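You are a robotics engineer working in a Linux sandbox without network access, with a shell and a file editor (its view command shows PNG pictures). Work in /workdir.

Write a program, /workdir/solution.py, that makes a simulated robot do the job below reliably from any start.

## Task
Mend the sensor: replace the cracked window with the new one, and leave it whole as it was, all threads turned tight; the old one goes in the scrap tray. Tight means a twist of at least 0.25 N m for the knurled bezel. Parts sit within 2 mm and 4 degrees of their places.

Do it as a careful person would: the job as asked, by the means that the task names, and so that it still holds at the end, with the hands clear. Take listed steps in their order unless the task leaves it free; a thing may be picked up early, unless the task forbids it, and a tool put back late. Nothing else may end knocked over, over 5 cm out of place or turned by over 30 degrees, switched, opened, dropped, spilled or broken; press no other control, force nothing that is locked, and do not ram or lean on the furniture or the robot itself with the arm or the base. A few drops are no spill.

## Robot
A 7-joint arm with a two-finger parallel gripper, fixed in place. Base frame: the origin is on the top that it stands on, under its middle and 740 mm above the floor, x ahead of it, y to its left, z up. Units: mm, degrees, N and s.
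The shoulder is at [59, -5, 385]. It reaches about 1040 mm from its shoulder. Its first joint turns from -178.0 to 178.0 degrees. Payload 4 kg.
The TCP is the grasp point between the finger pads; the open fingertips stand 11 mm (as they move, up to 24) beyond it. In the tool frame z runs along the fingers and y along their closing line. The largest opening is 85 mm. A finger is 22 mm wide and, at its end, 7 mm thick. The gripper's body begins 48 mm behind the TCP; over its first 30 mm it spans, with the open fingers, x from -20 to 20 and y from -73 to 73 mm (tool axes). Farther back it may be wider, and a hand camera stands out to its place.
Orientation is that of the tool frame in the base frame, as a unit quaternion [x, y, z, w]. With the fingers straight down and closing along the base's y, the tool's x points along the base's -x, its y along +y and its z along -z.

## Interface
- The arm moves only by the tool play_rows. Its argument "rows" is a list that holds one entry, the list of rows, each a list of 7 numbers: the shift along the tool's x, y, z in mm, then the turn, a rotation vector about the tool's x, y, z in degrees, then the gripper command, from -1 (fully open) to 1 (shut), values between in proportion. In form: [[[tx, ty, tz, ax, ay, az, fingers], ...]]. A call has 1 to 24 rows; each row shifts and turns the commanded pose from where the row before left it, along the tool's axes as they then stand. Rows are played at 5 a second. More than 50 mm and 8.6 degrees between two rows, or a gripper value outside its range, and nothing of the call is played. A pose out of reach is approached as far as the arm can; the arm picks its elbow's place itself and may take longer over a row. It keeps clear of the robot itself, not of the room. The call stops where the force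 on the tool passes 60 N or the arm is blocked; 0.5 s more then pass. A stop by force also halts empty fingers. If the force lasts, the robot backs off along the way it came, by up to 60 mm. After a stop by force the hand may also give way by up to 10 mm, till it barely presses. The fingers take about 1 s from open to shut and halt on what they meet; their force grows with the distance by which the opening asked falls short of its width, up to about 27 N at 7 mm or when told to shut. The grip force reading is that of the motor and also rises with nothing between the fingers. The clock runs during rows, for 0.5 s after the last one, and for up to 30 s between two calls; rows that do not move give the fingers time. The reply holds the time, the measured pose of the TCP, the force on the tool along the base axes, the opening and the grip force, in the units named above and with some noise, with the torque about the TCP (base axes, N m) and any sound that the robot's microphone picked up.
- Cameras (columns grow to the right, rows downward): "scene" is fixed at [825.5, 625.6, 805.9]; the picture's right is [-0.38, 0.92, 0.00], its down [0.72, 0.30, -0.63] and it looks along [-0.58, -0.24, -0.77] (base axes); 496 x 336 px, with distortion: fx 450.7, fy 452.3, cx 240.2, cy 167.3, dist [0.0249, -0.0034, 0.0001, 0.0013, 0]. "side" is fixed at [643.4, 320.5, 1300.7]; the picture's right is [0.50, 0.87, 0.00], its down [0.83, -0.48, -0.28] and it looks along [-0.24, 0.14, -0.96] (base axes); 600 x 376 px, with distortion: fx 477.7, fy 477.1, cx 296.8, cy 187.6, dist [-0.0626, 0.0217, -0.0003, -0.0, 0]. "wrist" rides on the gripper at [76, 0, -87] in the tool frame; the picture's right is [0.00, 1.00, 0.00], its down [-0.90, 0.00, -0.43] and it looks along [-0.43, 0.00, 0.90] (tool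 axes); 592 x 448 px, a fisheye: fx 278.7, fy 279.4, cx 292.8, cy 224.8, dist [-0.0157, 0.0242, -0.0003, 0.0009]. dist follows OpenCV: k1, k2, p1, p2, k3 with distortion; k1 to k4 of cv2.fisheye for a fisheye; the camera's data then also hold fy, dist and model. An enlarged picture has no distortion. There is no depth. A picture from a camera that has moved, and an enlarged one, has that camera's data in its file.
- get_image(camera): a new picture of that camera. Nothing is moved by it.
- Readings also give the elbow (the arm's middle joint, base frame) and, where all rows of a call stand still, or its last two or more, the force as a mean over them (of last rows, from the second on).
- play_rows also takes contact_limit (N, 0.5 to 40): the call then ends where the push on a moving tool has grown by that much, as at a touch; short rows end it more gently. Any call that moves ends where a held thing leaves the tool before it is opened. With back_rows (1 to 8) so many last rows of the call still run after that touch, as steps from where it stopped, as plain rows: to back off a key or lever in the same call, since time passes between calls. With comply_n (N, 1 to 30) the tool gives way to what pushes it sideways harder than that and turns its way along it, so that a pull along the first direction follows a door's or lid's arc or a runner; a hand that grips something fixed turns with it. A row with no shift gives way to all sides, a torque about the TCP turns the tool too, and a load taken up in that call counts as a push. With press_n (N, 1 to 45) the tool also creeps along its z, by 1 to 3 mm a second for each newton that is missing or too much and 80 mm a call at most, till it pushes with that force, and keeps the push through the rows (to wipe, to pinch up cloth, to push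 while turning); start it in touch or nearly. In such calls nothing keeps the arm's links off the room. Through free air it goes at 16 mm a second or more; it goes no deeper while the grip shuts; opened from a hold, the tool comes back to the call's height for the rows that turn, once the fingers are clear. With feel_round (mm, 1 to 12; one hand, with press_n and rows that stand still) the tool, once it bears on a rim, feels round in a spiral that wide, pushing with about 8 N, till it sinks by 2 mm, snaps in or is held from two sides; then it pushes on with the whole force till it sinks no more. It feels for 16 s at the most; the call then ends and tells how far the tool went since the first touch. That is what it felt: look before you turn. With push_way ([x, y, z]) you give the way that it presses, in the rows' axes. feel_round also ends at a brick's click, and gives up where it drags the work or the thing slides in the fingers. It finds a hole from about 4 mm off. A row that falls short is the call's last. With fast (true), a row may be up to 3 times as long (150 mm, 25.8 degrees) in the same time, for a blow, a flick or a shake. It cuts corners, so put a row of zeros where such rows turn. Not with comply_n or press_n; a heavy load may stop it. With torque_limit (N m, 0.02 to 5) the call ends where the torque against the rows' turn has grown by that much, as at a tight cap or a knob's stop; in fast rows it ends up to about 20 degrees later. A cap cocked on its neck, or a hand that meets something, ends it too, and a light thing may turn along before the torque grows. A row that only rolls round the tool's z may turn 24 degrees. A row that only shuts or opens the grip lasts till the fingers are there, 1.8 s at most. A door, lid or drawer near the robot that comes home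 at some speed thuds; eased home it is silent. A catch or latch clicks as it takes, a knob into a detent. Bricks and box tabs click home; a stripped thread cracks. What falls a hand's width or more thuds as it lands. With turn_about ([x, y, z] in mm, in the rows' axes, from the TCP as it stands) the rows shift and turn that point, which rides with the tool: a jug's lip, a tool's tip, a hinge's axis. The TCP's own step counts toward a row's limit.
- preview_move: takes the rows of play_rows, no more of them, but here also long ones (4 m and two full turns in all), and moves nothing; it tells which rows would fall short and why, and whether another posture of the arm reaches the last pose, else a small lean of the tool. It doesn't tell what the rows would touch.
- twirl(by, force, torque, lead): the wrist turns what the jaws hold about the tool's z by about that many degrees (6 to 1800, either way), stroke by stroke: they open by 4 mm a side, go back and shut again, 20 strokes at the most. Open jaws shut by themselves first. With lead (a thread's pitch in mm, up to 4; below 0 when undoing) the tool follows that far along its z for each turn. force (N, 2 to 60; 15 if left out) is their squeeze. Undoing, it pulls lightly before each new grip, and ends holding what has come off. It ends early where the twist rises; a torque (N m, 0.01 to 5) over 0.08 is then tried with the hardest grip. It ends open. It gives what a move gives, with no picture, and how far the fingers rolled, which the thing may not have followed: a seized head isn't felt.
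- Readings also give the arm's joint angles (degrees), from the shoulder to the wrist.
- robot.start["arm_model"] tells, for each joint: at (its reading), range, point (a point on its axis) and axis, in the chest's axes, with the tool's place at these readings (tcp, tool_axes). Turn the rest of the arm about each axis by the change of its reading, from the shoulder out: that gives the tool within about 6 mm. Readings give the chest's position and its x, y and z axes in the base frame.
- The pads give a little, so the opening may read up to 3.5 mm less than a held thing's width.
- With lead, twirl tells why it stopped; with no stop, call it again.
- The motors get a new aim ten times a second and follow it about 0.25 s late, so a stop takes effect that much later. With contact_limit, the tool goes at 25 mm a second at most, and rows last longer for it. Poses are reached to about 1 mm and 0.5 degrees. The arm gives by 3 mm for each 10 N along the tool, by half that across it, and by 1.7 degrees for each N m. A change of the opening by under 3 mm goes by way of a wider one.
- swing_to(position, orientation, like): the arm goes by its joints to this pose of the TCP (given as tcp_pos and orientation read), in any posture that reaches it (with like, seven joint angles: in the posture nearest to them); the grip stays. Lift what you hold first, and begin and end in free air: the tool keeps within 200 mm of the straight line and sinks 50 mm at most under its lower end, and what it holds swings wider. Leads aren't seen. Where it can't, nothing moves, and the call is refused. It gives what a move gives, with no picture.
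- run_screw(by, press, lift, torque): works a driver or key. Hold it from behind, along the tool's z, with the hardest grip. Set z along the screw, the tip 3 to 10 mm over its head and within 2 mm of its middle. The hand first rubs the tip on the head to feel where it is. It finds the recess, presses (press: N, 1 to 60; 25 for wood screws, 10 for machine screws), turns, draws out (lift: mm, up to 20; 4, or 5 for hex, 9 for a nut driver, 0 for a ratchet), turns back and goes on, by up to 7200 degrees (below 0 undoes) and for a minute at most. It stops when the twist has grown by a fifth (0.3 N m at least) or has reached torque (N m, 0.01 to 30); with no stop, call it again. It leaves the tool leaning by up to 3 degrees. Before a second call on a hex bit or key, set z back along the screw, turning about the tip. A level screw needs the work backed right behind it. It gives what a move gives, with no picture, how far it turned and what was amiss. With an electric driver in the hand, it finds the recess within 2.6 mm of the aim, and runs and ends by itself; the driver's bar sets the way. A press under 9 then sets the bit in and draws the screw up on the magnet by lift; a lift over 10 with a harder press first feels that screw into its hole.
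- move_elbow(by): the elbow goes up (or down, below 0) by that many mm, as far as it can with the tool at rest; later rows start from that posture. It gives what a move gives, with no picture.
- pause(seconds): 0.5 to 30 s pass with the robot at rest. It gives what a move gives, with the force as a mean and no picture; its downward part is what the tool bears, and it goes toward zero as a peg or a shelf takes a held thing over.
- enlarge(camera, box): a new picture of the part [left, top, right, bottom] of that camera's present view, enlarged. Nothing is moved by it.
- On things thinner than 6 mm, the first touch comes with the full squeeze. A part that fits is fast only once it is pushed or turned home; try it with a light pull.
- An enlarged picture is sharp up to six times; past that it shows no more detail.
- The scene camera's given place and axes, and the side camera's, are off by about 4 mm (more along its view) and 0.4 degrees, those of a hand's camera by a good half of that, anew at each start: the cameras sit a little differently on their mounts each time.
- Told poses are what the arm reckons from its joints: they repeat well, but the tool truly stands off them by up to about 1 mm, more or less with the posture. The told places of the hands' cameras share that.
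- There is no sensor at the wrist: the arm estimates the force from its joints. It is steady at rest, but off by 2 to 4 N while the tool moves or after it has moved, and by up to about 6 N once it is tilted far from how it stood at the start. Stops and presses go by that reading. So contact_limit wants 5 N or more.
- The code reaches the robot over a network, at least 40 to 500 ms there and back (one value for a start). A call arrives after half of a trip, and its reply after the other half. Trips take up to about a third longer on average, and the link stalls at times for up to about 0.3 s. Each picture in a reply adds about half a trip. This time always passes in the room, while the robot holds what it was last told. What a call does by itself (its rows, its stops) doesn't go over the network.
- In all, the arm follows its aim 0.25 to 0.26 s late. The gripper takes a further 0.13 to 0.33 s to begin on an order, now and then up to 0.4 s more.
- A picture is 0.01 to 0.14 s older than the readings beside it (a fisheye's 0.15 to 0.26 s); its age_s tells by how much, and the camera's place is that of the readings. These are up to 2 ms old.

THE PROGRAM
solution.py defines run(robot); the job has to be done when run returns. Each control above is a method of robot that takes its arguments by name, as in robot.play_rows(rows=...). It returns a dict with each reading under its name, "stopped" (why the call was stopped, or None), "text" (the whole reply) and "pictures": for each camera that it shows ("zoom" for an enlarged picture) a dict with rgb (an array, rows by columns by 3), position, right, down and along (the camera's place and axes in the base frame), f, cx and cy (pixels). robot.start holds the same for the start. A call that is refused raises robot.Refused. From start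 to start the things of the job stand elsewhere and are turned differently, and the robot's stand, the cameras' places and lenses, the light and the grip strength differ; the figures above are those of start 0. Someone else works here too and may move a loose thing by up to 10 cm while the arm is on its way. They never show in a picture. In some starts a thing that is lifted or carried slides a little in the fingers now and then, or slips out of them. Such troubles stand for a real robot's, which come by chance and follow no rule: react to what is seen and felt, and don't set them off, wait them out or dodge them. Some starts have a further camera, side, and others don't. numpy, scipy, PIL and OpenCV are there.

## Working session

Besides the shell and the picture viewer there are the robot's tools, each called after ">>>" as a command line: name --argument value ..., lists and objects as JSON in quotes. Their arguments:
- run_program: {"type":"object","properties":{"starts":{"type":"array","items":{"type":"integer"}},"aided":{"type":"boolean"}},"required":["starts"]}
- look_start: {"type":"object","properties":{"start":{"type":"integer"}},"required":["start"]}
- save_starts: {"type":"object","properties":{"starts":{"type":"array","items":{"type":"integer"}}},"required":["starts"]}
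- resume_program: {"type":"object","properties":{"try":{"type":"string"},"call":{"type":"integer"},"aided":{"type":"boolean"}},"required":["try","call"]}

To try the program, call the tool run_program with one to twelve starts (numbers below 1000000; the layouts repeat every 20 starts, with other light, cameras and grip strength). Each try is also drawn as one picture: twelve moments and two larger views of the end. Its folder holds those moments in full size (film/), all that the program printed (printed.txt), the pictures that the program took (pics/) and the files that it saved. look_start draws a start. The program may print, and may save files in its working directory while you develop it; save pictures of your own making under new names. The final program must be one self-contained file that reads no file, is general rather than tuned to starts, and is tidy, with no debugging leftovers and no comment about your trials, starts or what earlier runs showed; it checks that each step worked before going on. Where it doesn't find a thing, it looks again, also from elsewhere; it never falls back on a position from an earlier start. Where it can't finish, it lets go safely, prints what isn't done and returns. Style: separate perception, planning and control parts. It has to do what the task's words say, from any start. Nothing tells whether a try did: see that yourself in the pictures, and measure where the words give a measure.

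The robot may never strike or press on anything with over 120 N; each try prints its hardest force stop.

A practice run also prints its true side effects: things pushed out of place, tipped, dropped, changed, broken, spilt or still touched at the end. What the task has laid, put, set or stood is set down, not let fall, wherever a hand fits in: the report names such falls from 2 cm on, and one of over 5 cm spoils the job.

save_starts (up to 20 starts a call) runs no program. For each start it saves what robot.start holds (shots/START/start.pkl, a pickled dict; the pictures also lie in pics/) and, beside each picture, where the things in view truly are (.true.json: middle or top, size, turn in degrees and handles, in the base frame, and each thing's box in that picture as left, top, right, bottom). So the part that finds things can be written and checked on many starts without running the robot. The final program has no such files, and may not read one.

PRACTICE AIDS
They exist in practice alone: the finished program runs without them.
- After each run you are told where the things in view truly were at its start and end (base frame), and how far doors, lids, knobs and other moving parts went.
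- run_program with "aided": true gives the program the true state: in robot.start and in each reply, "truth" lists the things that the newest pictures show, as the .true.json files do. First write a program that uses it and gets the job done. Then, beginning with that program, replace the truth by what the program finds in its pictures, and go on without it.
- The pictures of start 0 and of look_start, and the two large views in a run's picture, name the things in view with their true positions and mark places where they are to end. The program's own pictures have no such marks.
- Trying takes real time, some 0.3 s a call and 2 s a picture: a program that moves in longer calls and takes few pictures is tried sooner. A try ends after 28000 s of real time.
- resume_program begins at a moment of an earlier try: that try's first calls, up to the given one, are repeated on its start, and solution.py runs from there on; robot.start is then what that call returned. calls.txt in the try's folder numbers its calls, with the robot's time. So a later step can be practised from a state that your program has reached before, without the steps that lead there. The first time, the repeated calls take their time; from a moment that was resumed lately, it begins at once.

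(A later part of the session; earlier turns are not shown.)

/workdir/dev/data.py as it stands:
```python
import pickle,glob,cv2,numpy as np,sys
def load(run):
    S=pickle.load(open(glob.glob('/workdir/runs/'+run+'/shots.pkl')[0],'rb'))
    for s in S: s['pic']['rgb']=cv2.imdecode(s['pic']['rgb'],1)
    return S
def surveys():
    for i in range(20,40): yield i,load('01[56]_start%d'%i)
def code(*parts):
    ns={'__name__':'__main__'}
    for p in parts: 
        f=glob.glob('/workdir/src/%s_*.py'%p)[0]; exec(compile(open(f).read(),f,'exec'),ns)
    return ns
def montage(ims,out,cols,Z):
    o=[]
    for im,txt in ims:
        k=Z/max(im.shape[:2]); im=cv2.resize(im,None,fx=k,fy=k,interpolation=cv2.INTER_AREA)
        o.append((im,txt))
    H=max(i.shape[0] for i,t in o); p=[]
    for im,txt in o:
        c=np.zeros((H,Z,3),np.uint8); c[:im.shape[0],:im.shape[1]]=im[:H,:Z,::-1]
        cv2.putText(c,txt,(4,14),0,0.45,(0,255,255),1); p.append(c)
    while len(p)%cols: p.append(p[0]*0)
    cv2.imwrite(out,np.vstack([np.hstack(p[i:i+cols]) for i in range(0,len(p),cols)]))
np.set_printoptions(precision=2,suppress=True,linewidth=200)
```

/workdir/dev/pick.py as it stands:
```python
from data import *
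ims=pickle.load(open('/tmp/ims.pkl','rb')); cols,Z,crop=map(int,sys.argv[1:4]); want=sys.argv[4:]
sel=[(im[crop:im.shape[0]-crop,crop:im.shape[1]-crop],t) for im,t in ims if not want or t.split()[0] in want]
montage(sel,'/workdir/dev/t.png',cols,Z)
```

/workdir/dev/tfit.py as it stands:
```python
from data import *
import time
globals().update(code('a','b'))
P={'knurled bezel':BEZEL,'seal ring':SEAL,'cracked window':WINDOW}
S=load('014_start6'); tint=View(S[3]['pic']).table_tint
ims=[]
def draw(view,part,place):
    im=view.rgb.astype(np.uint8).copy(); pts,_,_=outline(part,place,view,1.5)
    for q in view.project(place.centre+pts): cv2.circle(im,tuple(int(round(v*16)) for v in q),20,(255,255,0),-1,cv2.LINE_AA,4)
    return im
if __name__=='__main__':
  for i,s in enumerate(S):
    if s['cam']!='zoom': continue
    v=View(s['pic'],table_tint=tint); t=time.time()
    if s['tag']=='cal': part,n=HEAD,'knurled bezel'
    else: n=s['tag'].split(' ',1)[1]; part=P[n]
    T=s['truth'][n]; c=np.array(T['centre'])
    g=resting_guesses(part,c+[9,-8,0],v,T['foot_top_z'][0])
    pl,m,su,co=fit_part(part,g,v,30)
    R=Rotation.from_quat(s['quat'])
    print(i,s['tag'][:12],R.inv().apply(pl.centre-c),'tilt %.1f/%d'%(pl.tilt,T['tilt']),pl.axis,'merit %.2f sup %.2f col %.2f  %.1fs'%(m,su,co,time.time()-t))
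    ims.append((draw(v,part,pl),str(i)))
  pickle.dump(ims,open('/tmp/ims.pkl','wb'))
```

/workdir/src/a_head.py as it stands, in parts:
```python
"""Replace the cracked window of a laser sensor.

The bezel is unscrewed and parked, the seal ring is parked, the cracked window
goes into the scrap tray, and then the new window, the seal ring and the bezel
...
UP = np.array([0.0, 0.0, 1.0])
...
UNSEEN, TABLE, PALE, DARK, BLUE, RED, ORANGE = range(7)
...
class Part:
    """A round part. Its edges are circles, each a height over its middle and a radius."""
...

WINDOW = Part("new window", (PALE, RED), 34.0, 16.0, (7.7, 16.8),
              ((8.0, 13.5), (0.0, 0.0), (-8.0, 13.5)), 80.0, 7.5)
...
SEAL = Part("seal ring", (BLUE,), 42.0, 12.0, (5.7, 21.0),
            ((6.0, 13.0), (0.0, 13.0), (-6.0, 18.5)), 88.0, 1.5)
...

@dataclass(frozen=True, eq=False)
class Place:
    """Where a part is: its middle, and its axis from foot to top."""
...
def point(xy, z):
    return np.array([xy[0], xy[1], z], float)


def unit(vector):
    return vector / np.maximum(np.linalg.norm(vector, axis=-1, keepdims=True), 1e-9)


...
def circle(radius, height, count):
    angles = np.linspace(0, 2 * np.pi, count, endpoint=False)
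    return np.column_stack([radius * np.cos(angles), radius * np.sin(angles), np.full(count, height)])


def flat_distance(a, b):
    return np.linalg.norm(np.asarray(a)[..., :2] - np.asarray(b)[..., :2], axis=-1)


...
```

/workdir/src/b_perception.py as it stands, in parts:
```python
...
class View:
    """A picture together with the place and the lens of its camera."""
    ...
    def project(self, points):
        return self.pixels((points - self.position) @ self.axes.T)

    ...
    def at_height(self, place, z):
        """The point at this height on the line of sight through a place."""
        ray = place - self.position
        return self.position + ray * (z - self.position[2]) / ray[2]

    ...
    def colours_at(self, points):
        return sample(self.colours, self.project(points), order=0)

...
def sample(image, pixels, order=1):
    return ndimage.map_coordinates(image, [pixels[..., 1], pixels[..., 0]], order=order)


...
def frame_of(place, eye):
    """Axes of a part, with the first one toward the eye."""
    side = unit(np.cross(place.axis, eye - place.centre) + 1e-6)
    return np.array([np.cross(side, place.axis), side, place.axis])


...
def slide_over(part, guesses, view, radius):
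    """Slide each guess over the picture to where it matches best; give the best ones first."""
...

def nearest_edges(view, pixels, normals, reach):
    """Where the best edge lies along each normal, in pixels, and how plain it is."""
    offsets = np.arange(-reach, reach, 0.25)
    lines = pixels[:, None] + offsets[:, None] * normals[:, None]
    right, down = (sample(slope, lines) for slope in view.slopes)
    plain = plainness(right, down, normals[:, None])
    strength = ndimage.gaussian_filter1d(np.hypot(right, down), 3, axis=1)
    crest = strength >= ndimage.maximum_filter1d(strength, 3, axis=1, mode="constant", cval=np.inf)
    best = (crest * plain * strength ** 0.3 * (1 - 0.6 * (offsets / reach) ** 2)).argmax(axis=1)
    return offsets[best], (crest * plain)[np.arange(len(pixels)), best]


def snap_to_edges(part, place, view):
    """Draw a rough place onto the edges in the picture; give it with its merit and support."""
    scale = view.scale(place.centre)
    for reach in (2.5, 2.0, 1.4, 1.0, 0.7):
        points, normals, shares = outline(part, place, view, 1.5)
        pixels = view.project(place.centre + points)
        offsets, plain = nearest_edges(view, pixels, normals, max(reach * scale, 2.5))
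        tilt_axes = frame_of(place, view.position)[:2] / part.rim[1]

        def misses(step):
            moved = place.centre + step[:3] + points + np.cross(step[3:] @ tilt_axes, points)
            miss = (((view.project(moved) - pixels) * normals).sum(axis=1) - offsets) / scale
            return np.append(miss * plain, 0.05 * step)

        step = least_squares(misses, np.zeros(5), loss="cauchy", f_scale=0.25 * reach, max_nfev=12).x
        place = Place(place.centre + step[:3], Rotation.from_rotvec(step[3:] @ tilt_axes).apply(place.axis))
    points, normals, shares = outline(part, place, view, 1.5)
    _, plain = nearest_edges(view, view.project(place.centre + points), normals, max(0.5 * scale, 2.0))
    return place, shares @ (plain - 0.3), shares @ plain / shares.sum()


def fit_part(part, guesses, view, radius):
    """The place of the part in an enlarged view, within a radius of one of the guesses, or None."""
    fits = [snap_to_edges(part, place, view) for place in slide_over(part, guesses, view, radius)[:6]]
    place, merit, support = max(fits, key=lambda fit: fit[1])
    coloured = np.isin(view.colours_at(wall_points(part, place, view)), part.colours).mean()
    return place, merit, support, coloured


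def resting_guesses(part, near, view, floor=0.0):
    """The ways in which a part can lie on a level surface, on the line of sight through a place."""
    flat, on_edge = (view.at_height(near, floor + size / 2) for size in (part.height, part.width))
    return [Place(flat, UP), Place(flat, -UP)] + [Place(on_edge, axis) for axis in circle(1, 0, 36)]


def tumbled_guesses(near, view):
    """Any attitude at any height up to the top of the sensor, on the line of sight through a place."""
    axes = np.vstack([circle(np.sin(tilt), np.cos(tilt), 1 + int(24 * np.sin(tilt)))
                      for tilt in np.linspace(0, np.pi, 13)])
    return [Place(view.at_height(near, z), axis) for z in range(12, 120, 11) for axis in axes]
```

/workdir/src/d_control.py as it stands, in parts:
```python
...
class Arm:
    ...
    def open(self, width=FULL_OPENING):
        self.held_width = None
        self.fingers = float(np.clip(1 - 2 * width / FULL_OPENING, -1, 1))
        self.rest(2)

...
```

View /workdir/dev/t.png

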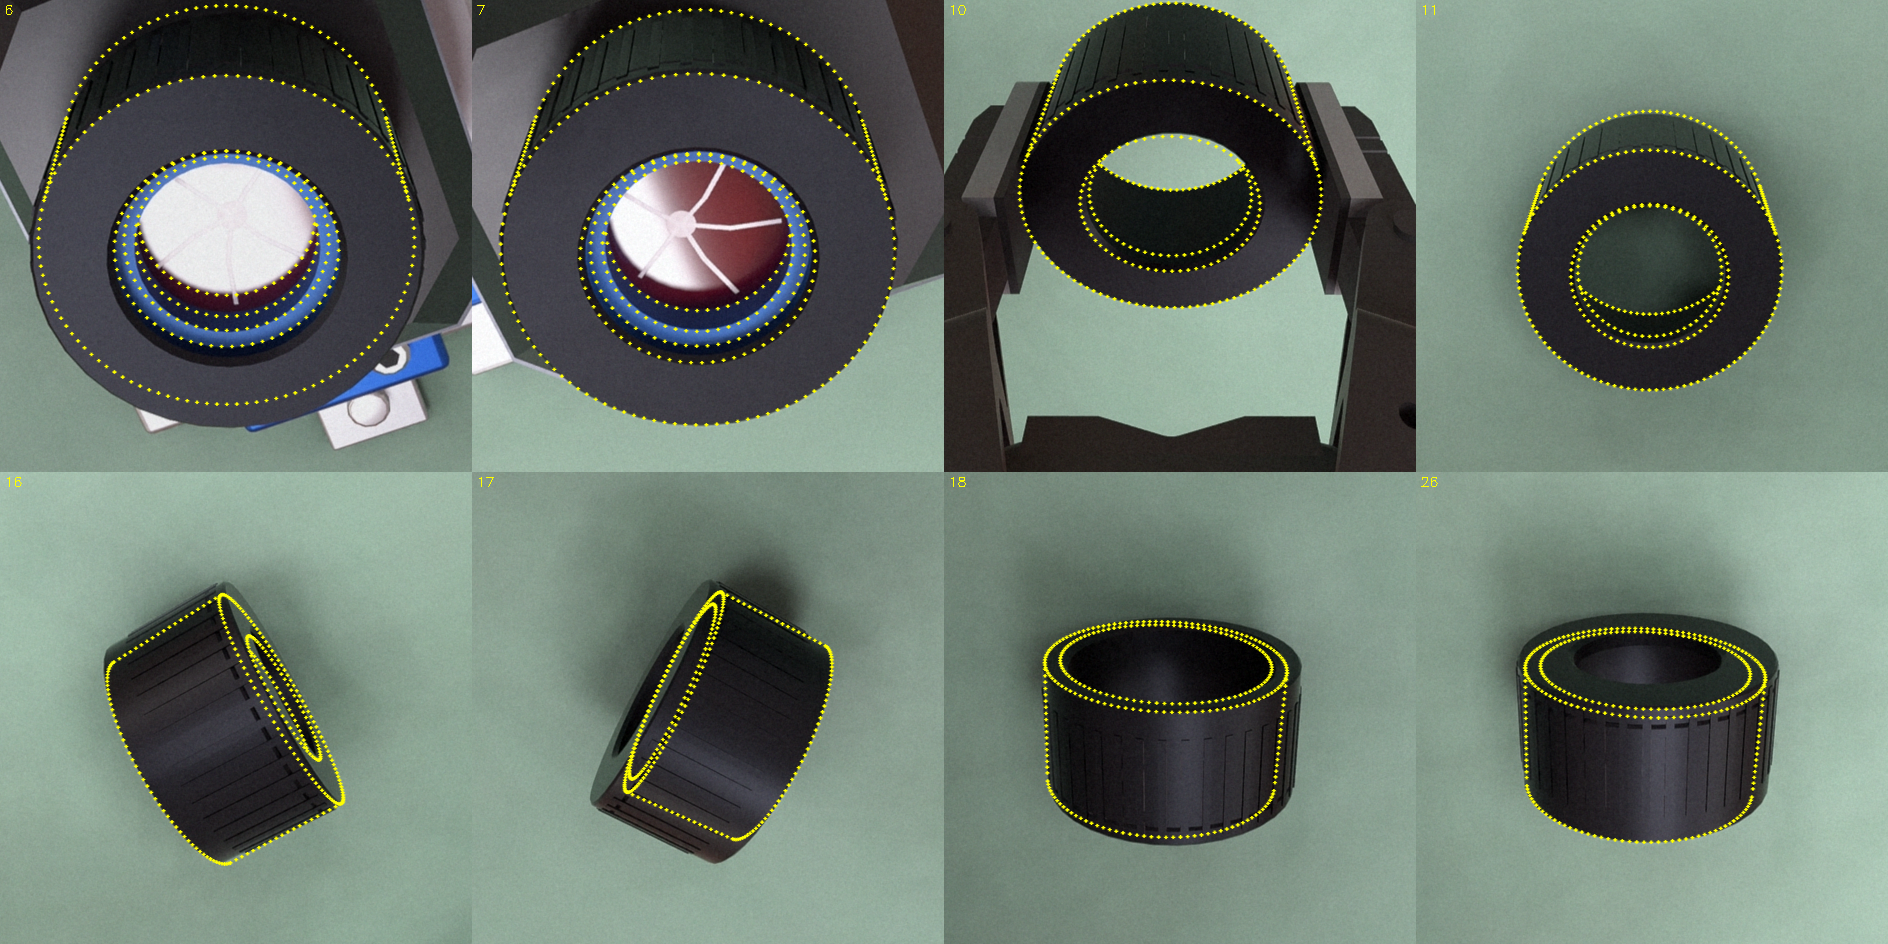

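```bash
cd /workdir/dev && cat > dims.py <<'EOF'
from data import *
globals().update(code('a','b'))
BEZEL=replace(BEZEL,rim=(14.2,26.9),bores=((14.5,16.2),(12,15),(-14.5,23.5)))
HEAD=replace(BEZEL,bores=((14.5,16.2),(11,15),(10.5,13),(4.5,13)))
def scan(items,h0,r0,outer):
    best=[]
    hs=np.arange(h0-2,h0+2.01,0.2); rs=np.arange(r0-1.4,r0+1.41,0.1); M=np.zeros((len(hs),len(rs)))
    for v,pl in items:
        fr=frame_of(pl,v.position); c=circle(1,0,90); eye=fr@(v.position-pl.centre)
        if outer: c=c[((eye[2]-h0)*h0>0)|(c[:,0]*eye[0]>r0)]
        elif eye[2]*(h0+1e-3)<0: continue
        if len(c)==0: continue
        P=pl.centre+(rs[None,:,None,None]*c+hs[:,None,None,None]*UP)@fr
        q=v.project(P); t=v.project(P+np.cross(UP,c)@fr)-q; n=unit(t[...,::-1]*[1,-1])
        a,b=(sample(s,q) for s in v.slopes); M+=np.sqrt(np.abs(a*n[...,0]+b*n[...,1])).sum(-1)/90
    pk=(M==ndimage.maximum_filter(M,5)); o=sorted([(round(M[i,j]/len(items),3),round(hs[i],1),round(rs[j],2)) for i,j in zip(*np.where(pk))],reverse=True)[:3]
    print('  ',h0,r0,[tuple(map(float,x)) for x in o])
def report(part,items):
    print(part.name,len(items))
    scan(items,part.rim[0],part.rim[1],True); scan(items,-part.rim[0],part.rim[1],True)
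    for h,r in part.bores:
        if r: scan(items,h,r,False)
items=[];E=[]
for i,S in surveys():
    tint=View(S[1]['pic']).table_tint; c=point(S[-1]['truth']['seal ring']['centre'],83.5); e=[]
    for k,s in enumerate([s for s in S if s['tag']=='cal']):
        v=View(s['pic'],table_tint=tint); pl,m,su,co=fit_part(HEAD,[Place(c,UP)],v,10)
        e.append([*Rotation.from_quat(s['quat']).inv().apply(pl.centre-c),su])
        if k in (1,3): items.append((v,pl)); v.__dict__.pop('tint',0)
    E.append(e)
E=np.array(E); print('mean high',np.median(E[:,:2],1).mean(0),'low',np.median(E[:,2:],1).mean(0)); print(E[...,2].T)
report(HEAD,items)
S=load('014_start6'); tint=View(S[3]['pic']).table_tint
for n,part in {'cal':HEAD,'knurled bezel':BEZEL,'seal ring':SEAL,'cracked window':WINDOW}.items():
    items=[];e=[]
    for s in S:
        if s['cam']=='zoom' and n in s['tag']:
            T=s['truth'][n if n!='cal' else 'knurled bezel']; c=np.array(T['centre']); v=View(s['pic'],table_tint=tint)
            pl,m,su,co=fit_part(part,resting_guesses(part,c,v,T['foot_top_z'][0]+2),v,10); items.append((v,pl)); e.append([pl.centre[2]-c[2],su,T['tilt']])
    print(np.array(e).T); report(part,items)
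EOF
python3 dims.py
```

```text
mean high [-0.22 -0.11 -0.28  0.83] low [-0.07 -0.13 -0.57  0.81]
[[-3.06  3.16  1.22  0.69 -0.27 -3.35 -1.85 -0.33 -1.42 -2.46  0.83  1.73  1.49  1.74 -1.25 -2.89 -1.03  0.59 -1.03  0.55]
 [-3.86  3.91  1.37  1.35 -0.57 -3.54 -1.75 -0.02 -1.27 -2.29  1.36  1.99  1.81  1.65 -0.72 -2.83 -1.26  0.87 -0.6   0.07]
 [-4.03  3.49  1.1   0.75 -0.74 -3.91 -1.98 -0.16 -1.89 -2.63  0.76  1.54  1.62  1.07 -1.03 -3.22 -1.69  0.28 -0.87 -0.11]
 [-4.04  3.56  1.39  0.82 -0.5  -3.73 -2.05 -0.33 -1.26 -2.64  0.95  1.85  1.47  1.52 -0.77 -2.93 -1.25  0.76 -0.92  0.36]
 [-4.12  3.42  0.73  1.07 -0.5  -3.35 -2.37 -0.49 -1.72 -2.72  0.27  1.31  0.97  1.13 -0.91 -3.45 -1.47  0.84 -1.09  0.13]
 [-3.67  3.21  0.74  0.61 -0.68 -3.39 -2.47 -0.25 -1.5  -2.95  0.5   1.37  0.93  1.12 -1.24 -3.1  -1.66  0.43 -1.51 -0.2 ]]
bezel 40
   14.2 26.9 [(0.316, 14.0, 26.9)]
   -14.2 26.9 [(0.08, -14.2, 26.9), (0.051, -12.6, 25.8), (0.047, -15.6, 25.5)]
   14.5 16.2 [(0.36, 13.3, 15.6), (0.255, 14.7, 16.3), (0.24, 12.5, 14.8)]
   11 15 [(0.348, 13.0, 15.6), (0.34, 11.4, 15.1), (0.258, 12.8, 14.1)]
   10.5 13 [(0.362, 10.5, 12.9), (0.252, 12.5, 14.1), (0.227, 8.7, 14.1)]
   4.5 13 [(0.256, 5.3, 12.7), (0.239, 6.5, 11.7), (0.195, 3.9, 12.2)]
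[[2.8  2.72 3.12 2.62]
 [0.88 0.9  0.81 0.81]
 [0.   0.   0.   0.  ]]
bezel 4
   14.2 26.9 [(0.307, 14.2, 26.9), (0.064, 13.8, 25.5)]
   -14.2 26.9 [(0.091, -14.4, 26.8), (0.057, -14.6, 25.7), (0.057, -15.2, 25.7)]
   14.5 16.2 [(0.391, 12.9, 15.6), (0.311, 14.7, 16.3), (0.258, 14.7, 14.8)]
   11 15 [(0.39, 13.0, 15.6), (0.385, 11.4, 15.2), (0.281, 13.0, 14.1)]
   10.5 13 [(0.393, 10.1, 13.0), (0.278, 8.5, 14.0), (0.239, 9.5, 14.4)]
   4.5 13 [(0.311, 5.1, 12.7), (0.266, 6.5, 12.0), (0.26, 2.5, 11.6)]
[[  2.97   2.25   2.32   2.9   -2.57   1.86  -9.61   1.67   1.47   1.18   4.17  -6.37   2.48   2.99   2.19   2.22   2.23   2.49]
 [  0.63   0.69   0.71   0.65   0.49   0.5    0.44   0.7    0.8    0.8    0.84   0.6    0.69   0.64   0.68   0.73   0.72   0.58]
 [  1.     0.     0.     0.    90.    90.    90.   179.   179.   179.    90.    90.    90.     0.     0.     0.     0.     0.  ]]
bezel 18
   14.2 26.9 [(0.249, 14.2, 26.9)]
   -14.2 26.9 [(0.197, -14.2, 26.9)]
   14.5 16.2 [(0.178, 14.5, 16.4), (0.147, 13.3, 15.6)]
   12 15 [(0.162, 14.0, 16.4), (0.147, 13.2, 15.6), (0.122, 11.8, 15.1)]
   -14.5 23.5 [(0.114, -14.5, 23.4), (0.081, -13.1, 22.1), (0.044, -16.5, 24.9)]
[[  2.98   1.36   2.77   2.69   2.85   2.36   3.1    2.63   3.01   3.93   2.57   2.69   2.67   2.11   3.32   2.7    2.92   3.16   2.2 ]
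 [  0.88   0.9    0.81   0.83   0.8    0.7    0.77   0.78   0.9    0.92   0.94   0.76   0.73   0.81   0.82   0.83   0.83   0.92   0.86]
 [  0.     0.     0.     0.     0.    90.    90.    90.   180.   180.   180.    90.    90.    90.     0.     0.     0.     0.     0.  ]]
seal ring 19
   5.7 21.0 [(0.225, 5.7, 21.0)]
   -5.7 21.0 [(0.179, -5.7, 21.0), (0.081, -3.7, 19.6)]
   6.0 13.0 [(0.232, 6.2, 12.8), (0.043, 6.8, 14.4)]
   0.0 13.0 [(0.141, 2.0, 12.1), (0.083, 2.0, 14.4), (0.076, -1.8, 11.6)]
   -6.0 18.5 [(0.092, -6.0, 18.5), (0.081, -5.2, 17.4), (0.081, -5.8, 17.4)]
[[  1.21   2.56   1.25   1.79   1.21   3.43   2.82   2.51   1.39   1.58   1.39   2.36   3.07   2.35   1.29   1.76   1.52]
 [  0.73   0.84   0.86   0.81   0.78   0.69   0.69   0.74   0.84   0.81   0.78   0.71   0.68   0.75   0.84   0.81   0.79]
 [  0.     0.     0.     0.     0.    90.    90.    90.   180.   180.   180.    90.    90.    90.     0.     0.     0.  ]]
new window 17
   7.7 16.8 [(0.207, 7.7, 16.8)]
   -7.7 16.8 [(0.16, -7.5, 16.9), (0.062, -5.7, 15.4)]
   8.0 13.5 [(0.207, 8.0, 13.5)]
   -8.0 13.5 [(0.141, -8.0, 13.5)]
```

```bash
cd /workdir && python3 - <<'EOF'
import re
f='src/a_head.py'; s=open(f).read()
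a=s.index('WINDOW = Part('); b=s.index('@dataclass(frozen=True, eq=False)\nclass Place')
s=s[:a]+'''WINDOW = Part("new window", (PALE, RED), 34.0, 16.0, (7.8, 16.75),
              ((8.0, 13.45), (0.0, 0.0), (-8.0, 13.45)), 80.0, 7.5)
OLD_WINDOW = replace(WINDOW, name="cracked window")
SEAL = Part("seal ring", (BLUE,), 42.0, 12.0, (5.7, 21.0),
            ((6.0, 12.9), (0.8, 12.7), (-6.0, 18.5)), 88.0, 1.5)
BEZEL = Part("bezel", (DARK,), 54.0, 29.0, (14.2, 26.9),
             ((14.5, 16.4), (13.2, 15.6), (-14.5, 23.4)), 83.5, 4.0)
HEAD = replace(BEZEL, name="sensor", bores=((14.5, 16.4), (11.4, 15.2), (10.5, 12.9), (5.3, 12.7)))


'''+s[b:]
open(f,'w').write(s)
EOF
cd dev && cat > t1.py <<'EOF'
from tfit import *
ims=[]
for i in (16,17,18,25):
    s=S[i]; v=View(s['pic'],-2.7*UP,table_tint=tint); T=s['truth']['knurled bezel']; c=np.array(T['centre'])
    g=slide_over(BEZEL,resting_guesses(BEZEL,c,v),v,20)[:6]
    ims.append((draw(v,BEZEL,g[0]),str(i)))
    for p in g:
        q,m,su=snap_to_edges(BEZEL,p,v); print(i,p.centre-c,p.axis,'->',q.centre-c,q.axis,round(m,2),round(su,2))
    ims.append((np.dstack([np.clip(np.hypot(*v.slopes)*4000,0,255).astype(np.uint8)]*3),'g'))
pickle.dump(ims,open('/tmp/ims.pkl','wb'))
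EOF
python3 t1.py; python3 pick.py 4 400 120
```

```text
6 cal [-0.28 -1.18 -2.5 ] tilt 1.5/0 [ 0.03 -0.    1.  ] merit 1.82 sup 0.84 col 0.94  0.5s
7 cal [-0.54  0.2  -2.5 ] tilt 1.4/0 [-0.01 -0.02  1.  ] merit 2.01 sup 0.90 col 0.94  0.5s
8 cal [ 1.43  0.3  -2.98] tilt 1.4/0 [-0.02  0.    1.  ] merit 1.78 sup 0.84 col 0.92  0.5s
9 cal [ 1.11 -1.18 -2.63] tilt 1.6/0 [0.02 0.02 1.  ] merit 1.73 sup 0.82 col 0.92  0.5s
10 held knurled [ 1.13  0.62 -2.81] tilt 1.5/1 [-0.03  0.    1.  ] merit 1.21 sup 0.72 col 0.94  0.4s
11 look knurled [ 0.85 -1.21 -2.23] tilt 0.3/0 [0. 0. 1.] merit 1.30 sup 0.74 col 0.78  0.4s
12 look knurled [-0.46 -0.55 -1.96] tilt 1.6/0 [ 0.   -0.03  1.  ] merit 1.36 sup 0.76 col 0.97  0.4s
13 look knurled [ 0.46  0.23 -1.76] tilt 1.5/0 [-0.03  0.    1.  ] merit 1.47 sup 0.80 col 0.94  0.4s
16 look knurled [-1.6  -1.3   9.37] tilt 90.4/90 [-1.   -0.04 -0.01] merit 0.45 sup 0.53 col 0.89  0.4s
17 look knurled [-7.52  2.15 14.31] tilt 89.7/90 [1.   0.09 0.01] merit 0.35 sup 0.49 col 0.94  0.4s
18 look knurled [-1.18  0.79  0.96] tilt 91.1/90 [-0.99 -0.1  -0.02] merit 0.33 sup 0.46 col 1.00  0.4s
20 look knurled [ 1.59 -0.38 -1.65] tilt 179.5/179 [-0.   -0.01 -1.  ] merit 1.47 sup 0.82 col 0.78  0.4s
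21 look knurled [ 0.14 -1.18 -1.62] tilt 178.7/179 [-0.    0.02 -1.  ] merit 1.49 sup 0.83 col 0.97  0.4s
22 look knurled [-0.35  0.4  -1.4 ] tilt 179.0/179 [ 0.02 -0.01 -1.  ] merit 1.48 sup 0.83 col 0.86  0.4s
24 look knurled [ 1.21 -1.61 -2.33] tilt 90.2/90 [ 1.    0.07 -0.  ] merit 0.70 sup 0.66 col 0.94  0.4s
25 look knurled [-6.58 -1.29 12.94] tilt 90.3/90 [ 1.    0.06 -0.01] merit 0.83 sup 0.74 col 0.94  0.4s
26 look knurled [-1.33 -0.18 -0.33] tilt 93.8/90 [ 1.    0.03 -0.07] merit 0.34 sup 0.47 col 1.00  0.4s
28 look knurled [ 1.5  -1.39 -1.82] tilt 0.7/0 [0.01 0.   1.  ] merit 1.34 sup 0.76 col 0.78  0.4s
29 look knurled [-0.51 -0.57 -1.82] tilt 1.6/0 [ 0.01 -0.03  1.  ] merit 1.31 sup 0.75 col 0.97  0.4s
30 look knurled [ 0.81  0.55 -1.91] tilt 1.7/0 [-0.03  0.01  1.  ] merit 1.50 sup 0.81 col 0.94  0.4s
32 pre knurled  [ 0.82  0.65 -1.9 ] tilt 1.6/0 [-0.03  0.01  1.  ] merit 1.62 sup 0.85 col 0.92  0.5s
33 held knurled [ 0.43  0.96 -2.43] tilt 0.5/0 [-0.01 -0.    1.  ] merit 1.10 sup 0.69 col 0.97  0.5s
34 pre seal rin [ 1.21  0.92 -3.12] tilt 0.1/0 [0. 0. 1.] merit 1.41 sup 0.91 col 1.00  0.7s
35 held seal ri [ 0.39  0.59 -1.6 ] tilt 0.5/0 [ 0.01 -0.01  1.  ] merit 1.37 sup 0.87 col 1.00  0.5s
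36 look seal ri [ 1.75 -1.2  -3.03] tilt 0.1/0 [-0. -0.  1.] merit 1.48 sup 0.92 col 1.00  0.3s
37 look seal ri [-0.25 -0.47 -2.75] tilt 0.3/0 [-0. -0.  1.] merit 1.48 sup 0.92 col 1.00  0.4s
38 look seal ri [ 1.16  0.45 -3.  ] tilt 0.4/0 [0.   0.01 1.  ] merit 1.52 sup 0.94 col 1.00  0.4s
41 look seal ri [ 1.06 -0.94 -2.41] tilt 91.0/90 [ 1.    0.05 -0.02] merit 0.71 sup 0.70 col 1.00  0.4s
42 look seal ri [-0.42 -0.6  -3.1 ] tilt 89.4/90 [-1.   -0.04  0.01] merit 0.76 sup 0.78 col 1.00  0.3s
43 look seal ri [ 0.83  0.31 -2.65] tilt 90.4/90 [-1.   -0.04 -0.01] merit 0.91 sup 0.70 col 1.00  0.3s
45 look seal ri [ 0.95 -1.81 -3.27] tilt 179.7/180 [ 0.    0.01 -1.  ] merit 1.79 sup 0.86 col 1.00  0.3s
46 look seal ri [-0.29 -0.13 -4.17] tilt 179.7/180 [ 0.   -0.01 -1.  ] merit 1.80 sup 0.87 col 1.00  0.4s
47 look seal ri [ 1.34 -0.11 -2.8 ] tilt 179.5/180 [-0.01 -0.   -1.  ] merit 1.83 sup 0.88 col 1.00  0.4s
49 look seal ri [ 0.45 -0.64 -2.69] tilt 90.5/90 [ 1.    0.07 -0.01] merit 0.81 sup 0.76 col 1.00  0.4s
50 look seal ri [ 0.74 -0.95 -2.66] tilt 90.5/90 [ 1.    0.06 -0.01] merit 0.76 sup 0.73 col 1.00  0.3s
51 look seal ri [ 0.31 -0.11 -2.12] tilt 89.7/90 [1.   0.06 0.  ] merit 0.94 sup 0.76 col 1.00  0.4s
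53 look seal ri [ 1.64 -1.7  -3.43] tilt 0.1/0 [-0. -0.  1.] merit 1.49 sup 0.92 col 1.00  0.4s
54 look seal ri [-0.51 -0.45 -3.1 ] tilt 0.2/0 [-0. -0.  1.] merit 1.44 sup 0.91 col 1.00  0.4s
55 look seal ri [ 1.55  0.52 -3.09] tilt 0.4/0 [0.   0.01 1.  ] merit 1.48 sup 0.92 col 1.00  0.4s
57 pre seal rin [ 1.38  0.72 -3.38] tilt 0.4/0 [0.   0.01 1.  ] merit 1.54 sup 0.94 col 1.00  0.4s
58 held seal ri [ 1.13  0.42 -2.41] tilt 0.4/0 [0.01 0.   1.  ] merit 1.35 sup 0.85 col 1.00  0.4s
59 pre cracked  [-0.33 -0.13 -1.8 ] tilt 0.7/0 [-0.01 -0.01  1.  ] merit 1.03 sup 0.75 col 0.89  0.4s
60 held cracked [ 0.38  0.33 -2.68] tilt 1.0/0 [-0.02 -0.    1.  ] merit 1.31 sup 0.87 col 0.67  0.4s
61 look cracked [ 1.18 -0.92 -1.69] tilt 1.4/0 [0.01 0.02 1.  ] merit 1.27 sup 0.85 col 0.92  0.3s
62 look cracked [-0.35 -0.71 -2.05] tilt 0.9/0 [ 0.01 -0.01  1.  ] merit 1.17 sup 0.81 col 0.92  0.3s
63 look cracked [-0.77  0.54 -1.53] tilt 0.7/0 [-0.01 -0.01  1.  ] merit 1.09 sup 0.78 col 0.83  0.3s
66 look cracked [ 0.02 -1.24 -0.09] tilt 89.3/90 [-1.   -0.06  0.01] merit 0.64 sup 0.66 col 0.78  0.3s
67 look cracked [-0.59 -0.62  0.51] tilt 89.3/90 [-1.   -0.07  0.01] merit 0.58 sup 0.62 col 0.81  0.3s
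68 look cracked [ 0.62  0.13 -2.56] tilt 90.4/90 [ 1.    0.06 -0.01] merit 0.83 sup 0.72 col 0.67  0.4s
70 look cracked [ 1.29 -1.13 -1.72] tilt 178.4/180 [-0.01 -0.02 -1.  ] merit 1.24 sup 0.84 col 0.92  0.4s
71 look cracked [-0.55 -1.39 -1.85] tilt 1.0/180 [ 0.02 -0.01  1.  ] merit 1.16 sup 0.80 col 0.92  0.3s
72 look cracked [ 0.13  0.44 -1.75] tilt 0.9/180 [-0.01 -0.01  1.  ] merit 1.11 sup 0.78 col 0.83  0.3s
74 look cracked [ 0.53 -1.3   0.6 ] tilt 89.2/90 [-1.   -0.06  0.01] merit 0.64 sup 0.65 col 0.78  0.3s
75 look cracked [-0.87 -0.86 -0.1 ] tilt 89.4/90 [-1.   -0.06  0.01] merit 0.57 sup 0.62 col 0.75  0.3s
76 look cracked [ 0.8   0.27 -2.28] tilt 89.6/90 [-1.   -0.06  0.01] merit 0.89 sup 0.75 col 0.67  0.4s
78 look cracked [ 1.21 -1.12 -1.66] tilt 178.6/0 [-0.01 -0.02 -1.  ] merit 1.24 sup 0.84 col 0.92  0.4s
79 look cracked [-0.35 -0.55 -1.97] tilt 179.0/0 [-0.01  0.01 -1.  ] merit 1.19 sup 0.81 col 0.92  0.3s
80 look cracked [ 0.64  0.13 -1.83] tilt 0.8/0 [-0.01 -0.01  1.  ] merit 1.11 sup 0.78 col 0.83  0.4s
16 [ 0.98 -0.49  0.  ] [-1.  0.  0.] -> [ 0.15 -2.16  1.59] [-1.   -0.06 -0.01] 0.93 0.79
16 [ 1.43 -2.05  0.  ] [1. 0. 0.] -> [ 0.63 -2.12  1.57] [1.   0.05 0.03] 0.54 0.58
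16 [ 0.45 -1.56  0.  ] [-0.98 -0.17  0.  ] -> [ 0.15 -2.16  1.58] [-1.   -0.06 -0.01] 0.93 0.79
16 [ 0.45 -1.56  0.  ] [0.98 0.17 0.  ] -> [ 0.63 -2.12  1.6 ] [1.   0.05 0.03] 0.54 0.58
16 [ 0.45 -1.56  0.  ] [-0.98  0.17  0.  ] -> [ 0.89 -0.26 -3.55] [-1.    0.08 -0.03] -0.07 0.25
16 [ 0.45 -1.56  0.  ] [ 0.98 -0.17  0.  ] -> [ 0.97 -0.08 -3.94] [ 1.   -0.08  0.03] -0.06 0.26
17 [ 0. -0.  0.] [-1.  0.  0.] -> [-0.93  0.06  1.45] [-1.   -0.06 -0.  ] 0.85 0.74
17 [-0.26 -1.6   0.  ] [1. 0. 0.] -> [-0.44  0.04  1.33] [1.   0.07 0.02] 0.43 0.52
17 [ 0. -0.  0.] [-0.98 -0.17  0.  ] -> [-0.93  0.06  1.45] [-1.   -0.06 -0.  ] 0.85 0.74
17 [ 0. -0.  0.] [0.98 0.17 0.  ] -> [-0.43  0.02  1.3 ] [1.   0.07 0.02] 0.42 0.52
17 [-2.45 -0.2   0.  ] [-0.98  0.17  0.  ] -> [-0.82 -2.11 -5.69] [-1.    0.09  0.01] -0.1 0.25
17 [-2.45 -0.2   0.  ] [ 0.98 -0.17  0.  ] -> [-2.21 -1.13 -3.33] [ 0.99 -0.11 -0.02] -0.17 0.22
18 [1.19 0.07 0.  ] [-1.  0.  0.] -> [ 0.83 -0.1  -0.33] [-1.   -0.05 -0.  ] 0.79 0.68
18 [1.19 0.07 0.  ] [-0.98 -0.17  0.  ] -> [ 0.82 -0.09 -0.34] [-1.   -0.06 -0.  ] 0.81 0.69
18 [2.38 0.15 0.  ] [1. 0. 0.] -> [ 0.81 -0.09 -0.36] [1.   0.06 0.01] 0.48 0.53
18 [1.19 0.07 0.  ] [0.98 0.17 0.  ] -> [ 0.82 -0.08 -0.35] [1.   0.06 0.01] 0.48 0.53
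18 [ -3.41   0.94 -12.5 ] [-0. -0. -1.] -> [ -3.52   0.67 -13.27] [-0.06  0.01 -1.  ] -0.15 0.25
18 [-0. -0.  0.] [-0.98  0.17  0.  ] -> [-0.77 -0.28 -4.31] [-1.    0.06 -0.03] 0.08 0.34
25 [ 1.33 -2.    0.  ] [1. 0. 0.] -> [0.21 0.03 2.1 ] [1.   0.07 0.01] 1.05 0.85
25 [ 0.66 -0.99  0.  ] [-1.  0.  0.] -> [0.19 0.06 2.19] [-1.   -0.07 -0.01] 0.57 0.6
25 [ 1.57 -0.38  0.  ] [-0.98 -0.17  0.  ] -> [0.19 0.07 2.18] [-1.   -0.07 -0.01] 0.57 0.6
25 [ 1.57 -0.38  0.  ] [0.98 0.17 0.  ] -> [0.2  0.05 2.13] [1.   0.07 0.01] 1.05 0.85
25 [-1.56  0.38  0.  ] [-0.98  0.17  0.  ] -> [-0.74 -1.79 -4.64] [-0.99  0.12 -0.  ] -0.14 0.23
25 [-1.56  0.38  0.  ] [ 0.98 -0.17  0.  ] -> [-0.94 -1.5  -3.82] [ 0.99 -0.11  0.01] -0.17 0.21
```

View /workdir/dev/t.png

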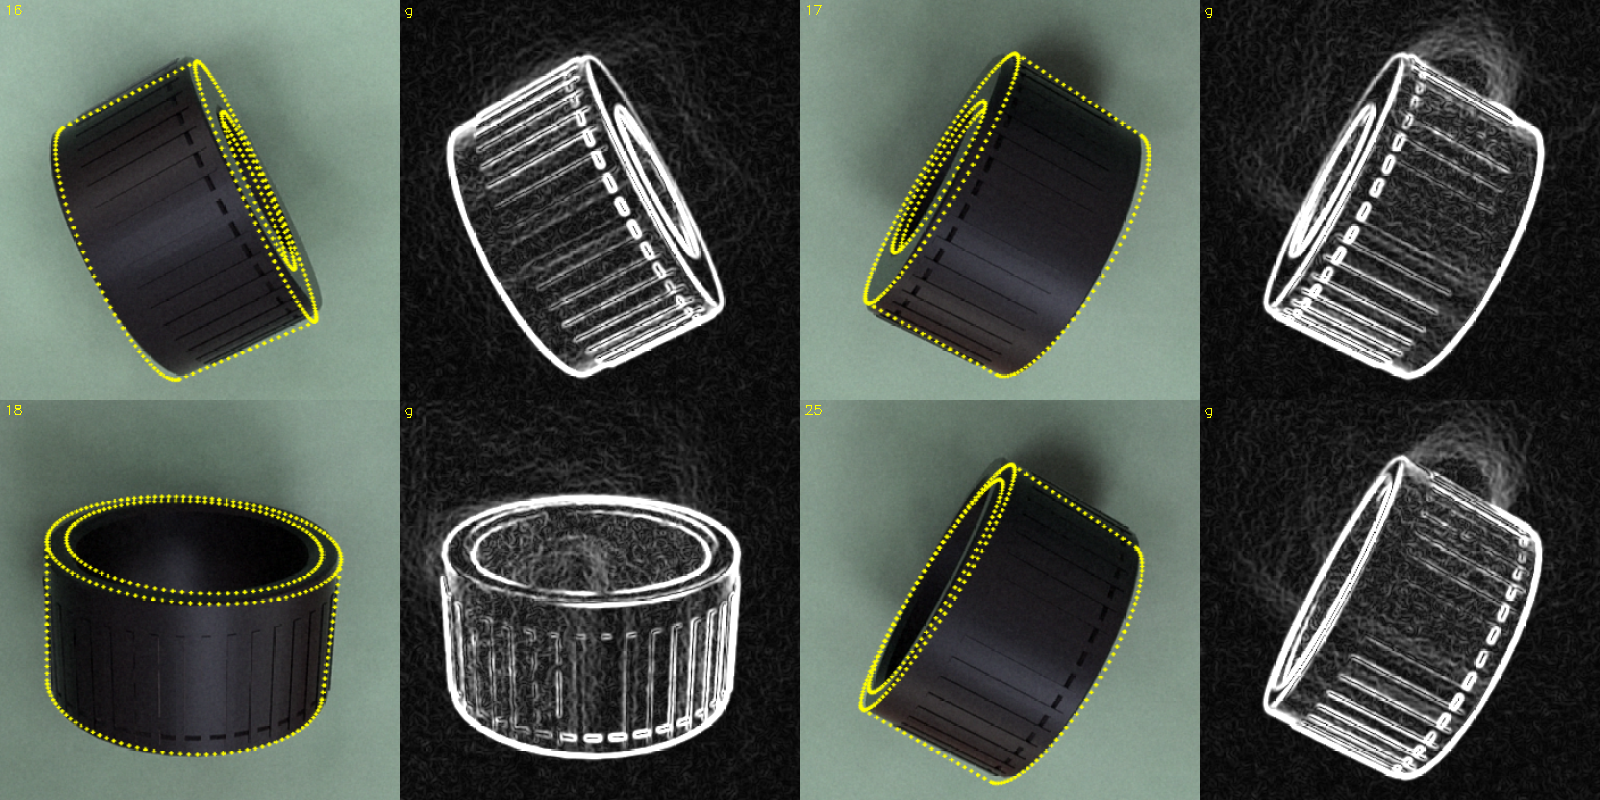

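```bash
cd /workdir && sed -i "s/ns={'__name__':'__main__'}/ns={'__name__':'data'}/; s/^    return ns/    ns=dict(ns); del ns['__name__']; return ns/" dev/data.py && python3 - <<'EOF'
f='src/b_perception.py'; s=open(f).read()
s=s.replace("def nearest_edges(view, pixels, normals, reach):","def nearest_edges(view, pixels, normals, reach, favour=0.3):")
s=s.replace("strength ** 0.3","strength ** favour")
s=s.replace("for reach in (2.5, 2.0, 1.4, 1.0, 0.7):","for reach in (3.0, 2.5, 2.0, 1.4, 1.0, 0.7):")
s=s.replace("max(reach * scale, 2.5))","max(reach * scale, 2.5), reach / 4)")
s=s.replace("    fits = [snap_to_edges(part, place, view) for place in slide_over(part, guesses, view, radius)[:6]]",
"    guesses = slide_over(part, guesses, view, radius)[:50]\n    fits = [snap_to_edges(part, place, view) for place in slide_over(part, guesses, view, 6.0)[:5]]")
open(f,'w').write(s)
EOF
cd dev && cat > bench.py <<'EOF'
from tfit import *
rng=np.random.default_rng(0); bad=0;n=0; ims=[]; mode=sys.argv[1]; SU=[]; t0=time.time()
for i,s in enumerate(S):
    if s['cam']!='zoom': continue
    if mode=='tumble' and i%2: continue
    R=Rotation.from_quat(s['quat']); v=View(s['pic'],R.apply([-0.5,0.4,2.6]),table_tint=tint)
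    if s['tag']=='cal': part,nm=HEAD,'knurled bezel'
    else: nm=s['tag'].split(' ',1)[1]; part=P[nm]
    T=s['truth'][nm]; c=np.array(T['centre']); near=c+[*rng.uniform(-18,18,2),0]
    if mode=='wrong':
        for other in (BEZEL,SEAL,WINDOW):
            if other.width!=part.width:
                pl,m,su,co=fit_part(other,resting_guesses(other,near,v,T['foot_top_z'][0]),v,30)
                if su>0.3 and co>0.3: print(i,s['tag'],other.name,(pl.centre-c),'%.2f %.2f %.2f'%(m,su,co))
        continue
    g=resting_guesses(part,near,v,T['foot_top_z'][0]+rng.uniform(-4,4)) if mode=='rest' else tumbled_guesses(near,v)
    pl,m,su,co=fit_part(part,g,v,30); n+=1; SU.append([m,su,co])
    dt=abs(pl.tilt-T['tilt']); dt=min(dt,180-dt) if part is WINDOW else dt
    if np.linalg.norm(pl.centre-c)>3.2 or dt>4: bad+=1; print(i,s['tag'],pl.centre-c,round(dt,1),'%.2f %.2f %.2f'%(m,su,co))
if n: print(mode,bad,'of',n,'min',np.min(SU,0),'time each %.1f'%((time.time()-t0)/n))
EOF
python3 bench.py rest; python3 bench.py tumble; python3 bench.py wrong
```

```text
74 look cracked window [ 0.8  -0.43 -3.16] 0.8 0.67 0.67 0.78
75 look cracked window [ 0.49 -1.5  -3.04] 0.7 0.56 0.61 0.75
rest 2 of 58 min [0.56 0.61 0.67] time each 0.4
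34 pre seal ring [ 1.18 -0.95  0.67] 179.3 0.76 0.54 1.00
36 look seal ring [-0.12 -2.05  4.07] 147.2 0.52 0.46 1.00
38 look seal ring [ 1.29 -0.82  4.05] 143.5 0.30 0.39 1.00
62 look cracked window [ 2.7  -5.34 -0.07] 44.0 0.68 0.60 0.86
tumble 4 of 31 min [0.3  0.39 0.67] time each 1.5
6 cal seal ring [ 10.24  -5.65 -18.89] 0.41 0.43 0.31
7 cal seal ring [ -6.42 -16.3  -26.73] 0.29 0.39 0.47
8 cal seal ring [-12.76   4.27 -25.03] 0.46 0.45 0.39
9 cal seal ring [ 0.65 -0.57 -1.95] 0.38 0.46 0.33
34 pre seal ring bezel [14.17  7.21  4.43] 0.22 0.37 0.47
34 pre seal ring new window [10.14  2.63  1.05] 0.41 0.48 0.50
59 pre cracked window bezel [11.43  3.58  8.68] 0.22 0.38 0.44
```

```bash
cd /workdir && python3 - <<'EOF'
f='src/b_perception.py'; s=open(f).read()
a=s.index("    guesses = slide_over(part, guesses, view, radius)[:50]"); b=s.index("    coloured = np.isin(view.colours_at(wall")
s=s[:a]+'''    rough = slide_over(part, guesses, view, radius)
    centred = [Place(view.at_height(rough[0].centre, guess.centre[2]), guess.axis) for guess in rough[30:]]
    fits = [snap_to_edges(part, place, view) for place in slide_over(part, rough[:30] + centred, view, 9.0)[:6]]
    place = max(fits, key=lambda fit: fit[1])[0]
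    fits.append(snap_to_edges(part, Place(place.centre, -place.axis), view))
    place, merit, support = max(fits, key=lambda fit: fit[1])
'''+s[b:]
s=s.replace("range(12, 120, 11)","range(8, 120, 10)")
open(f,'w').write(s)
EOF
cd dev; python3 bench.py rest; python3 bench.py tumble
cat > t2.py <<'EOF'
from tfit import *
rng=np.random.default_rng(1); from collections import defaultdict; D=defaultdict(list); ims=[]
for i,SS in surveys():
    T=SS[-1]['truth']; tints={s['cam']:View(s['pic']).table_tint for s in SS[:2]}
    for s in SS:
        if s['cam']!='zoom': continue
        v=View(s['pic'],table_tint=tints['scene' if 'scene' in s['tag'] else 'wrist'])
        part,c=(WINDOW,np.array(T['new window']['centre'])) if 'window' in s['tag'] else (HEAD,point(T['seal ring']['centre'],83.5))
        near=c+[*rng.uniform(-15,15,2),0]*np.array(0.2 if s['tag']=='cal' else 1)
        pl,m,su,co=fit_part(part,[Place(near,UP)] if part is HEAD else resting_guesses(part,near,v),v,30)
        D[s['tag']].append([*(pl.centre-c),flat_distance(v.at_height(pl.centre,c[2]),c),min(pl.tilt,180-pl.tilt),m,su,co])
        if su<0.62 or co<0.6: print(i,s['tag'],np.array(D[s['tag']][-1])); ims.append((draw(v,part,pl),'%d %s'%(i,s['tag'])))
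for k,v in D.items(): print(k); print(np.percentile(v,[0,10,50,90,100],axis=0))
pickle.dump(ims,open('/tmp/ims.pkl','wb'))
EOF
python3 t2.py
```

```text
74 look cracked window [ 0.8  -0.43 -3.16] 0.8 0.67 0.67 0.78
rest 1 of 58 min [0.58 0.62 0.67] time each 0.4
36 look seal ring [-0.12 -2.08  4.14] 147.2 0.60 0.49 1.00
38 look seal ring [-1.96 -1.05  1.34] 45.8 0.41 0.48 0.92
62 look cracked window [  2.51  -8.2  -11.85] 22.4 0.48 0.53 1.00
70 look cracked window [ 0.93  2.51 -3.94] 19.4 0.61 0.60 1.00
74 look cracked window [ 0.8  -0.43 -3.15] 0.8 0.66 0.66 0.78
78 look cracked window [ 2.3   2.09 -3.88] 20.6 0.58 0.58 1.00
tumble 6 of 31 min [0.41 0.48 0.67] time each 2.8
20 head scene [ 0.29 -0.02  0.22  0.16  0.79  0.9   0.6   0.92]
20 head wrist [3.51 1.21 2.33 3.41 1.39 1.13 0.62 1.  ]
21 head scene [-4.02 -0.92  7.17  7.49  0.59  0.95  0.61  0.89]
22 head wrist [-1.26 -0.88 -2.38  1.05  1.35  1.    0.58  1.  ]
23 head wrist [ 2.62  1.71 -1.64  3.39  1.65  1.07  0.6   1.  ]
25 head wrist [1.29 3.   2.28 2.79 1.6  1.08 0.6  1.  ]
26 window scene [ 0.28  9.1   6.47 15.93  0.79  0.82  0.69  0.58]
27 head wrist [-3.09  0.84 -0.88  3.05  1.23  1.    0.58  1.  ]
28 head scene [ 5.19 -1.29  9.57  2.06  1.1   0.95  0.61  0.89]
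28 window scene [ 93.31 -39.02 109.13  10.43  89.32   0.14   0.41   0.61]
28 head wrist [ 1.14 -1.86 -0.35  2.19  1.27  0.81  0.53  1.  ]
29 head wrist [ 0.37 -0.26  0.71  0.36  1.25  0.86  0.54  1.  ]
30 head wrist [-2.35  1.1  -2.77  2.11  1.14  0.89  0.55  1.  ]
31 head wrist [-1.24 -1.5  -3.23  1.41  1.32  1.02  0.59  1.  ]
32 head wrist [-3.3  -1.52 -2.38  3.09  1.08  1.02  0.59  1.  ]
33 head wrist [-1.81  1.56 -2.83  2.04  1.13  0.98  0.58  1.  ]
35 window scene [-2.61 11.84  0.78 12.97  2.89  0.17  0.38  0.36]
35 head wrist [-0.38 -2.75  1.51  2.97  1.53  0.83  0.53  1.  ]
36 head wrist [ 2.24 -0.75  0.21  2.33  1.09  0.98  0.58  1.  ]
37 head scene [  0.47  -4.46 -11.52   6.42   0.45   0.94   0.61   0.92]
37 head wrist [-3.79 -0.02 -1.86  3.7   1.29  1.1   0.61  1.  ]
38 head wrist [ 0.13  1.31 -0.67  1.37  1.37  1.05  0.6   1.  ]
39 head wrist [ 2.49  0.08 -1.93  2.9   1.42  1.03  0.59  1.  ]
head scene
[[ -9.4   -9.79 -12.86   0.16   0.17   0.9    0.6    0.83]
 [ -4.18  -4.63  -8.62   1.94   0.34   0.94   0.61   0.83]
 [  0.38  -0.67  -0.23   7.25   0.61   1.     0.65   0.89]
 [  7.28   4.78   8.28  10.43   0.95   1.07   0.69   0.92]
 [  7.56  11.45   9.94  13.9    1.19   1.15   0.7    0.92]]
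window scene
[[-12.17 -39.02 -16.29   0.73   0.3    0.14   0.38   0.36]
 [-11.04  -7.41 -13.62   3.89   0.56   0.69   0.62   0.61]
 [ -3.13   1.2   -7.04   7.4    2.23   0.98   0.73   0.67]
 [  5.05   7.95   2.83  12.99   3.05   1.15   0.77   0.78]
 [ 93.31  11.84 109.13  15.93  89.32   1.2    0.83   0.81]]
head wrist
[[-3.79 -3.8  -4.25  0.36  1.08  0.81  0.53  1.  ]
 [-3.11 -1.95 -2.87  1.03  1.13  0.86  0.54  1.  ]
 [-0.06  0.03 -0.86  2.56  1.34  1.03  0.59  1.  ]
 [ 2.51  1.84  1.58  3.71  1.61  1.17  0.63  1.  ]
 [ 3.51  3.67  2.33  3.77  1.78  1.2   0.64  1.  ]]
window wrist
[[ -4.65  -5.13 -10.75   0.55   0.61   1.11   0.7    0.72]
 [ -2.4   -2.56  -6.61   0.79   0.75   1.16   0.74   0.78]
 [ -0.73  -0.68  -2.19   2.73   1.17   1.64   0.83   0.86]
 [  1.09   3.3    0.78   4.83   9.63   1.97   0.9    1.  ]
 [  2.47   4.69   3.71   5.31  11.96   2.12   0.93   1.  ]]
cal
[[-3.85 -4.44 -4.01  0.18  0.04  1.39  0.73  0.78]
 [-2.02 -2.24 -1.74  0.82  0.19  1.5   0.76  0.83]
 [ 0.28  0.1   0.33  1.92  0.68  1.68  0.81  0.86]
 [ 2.23  2.27  3.25  3.14  1.6   2.01  0.9   0.94]
 [ 4.26  3.34  3.99  4.94  1.93  2.07  0.92  0.94]]
```

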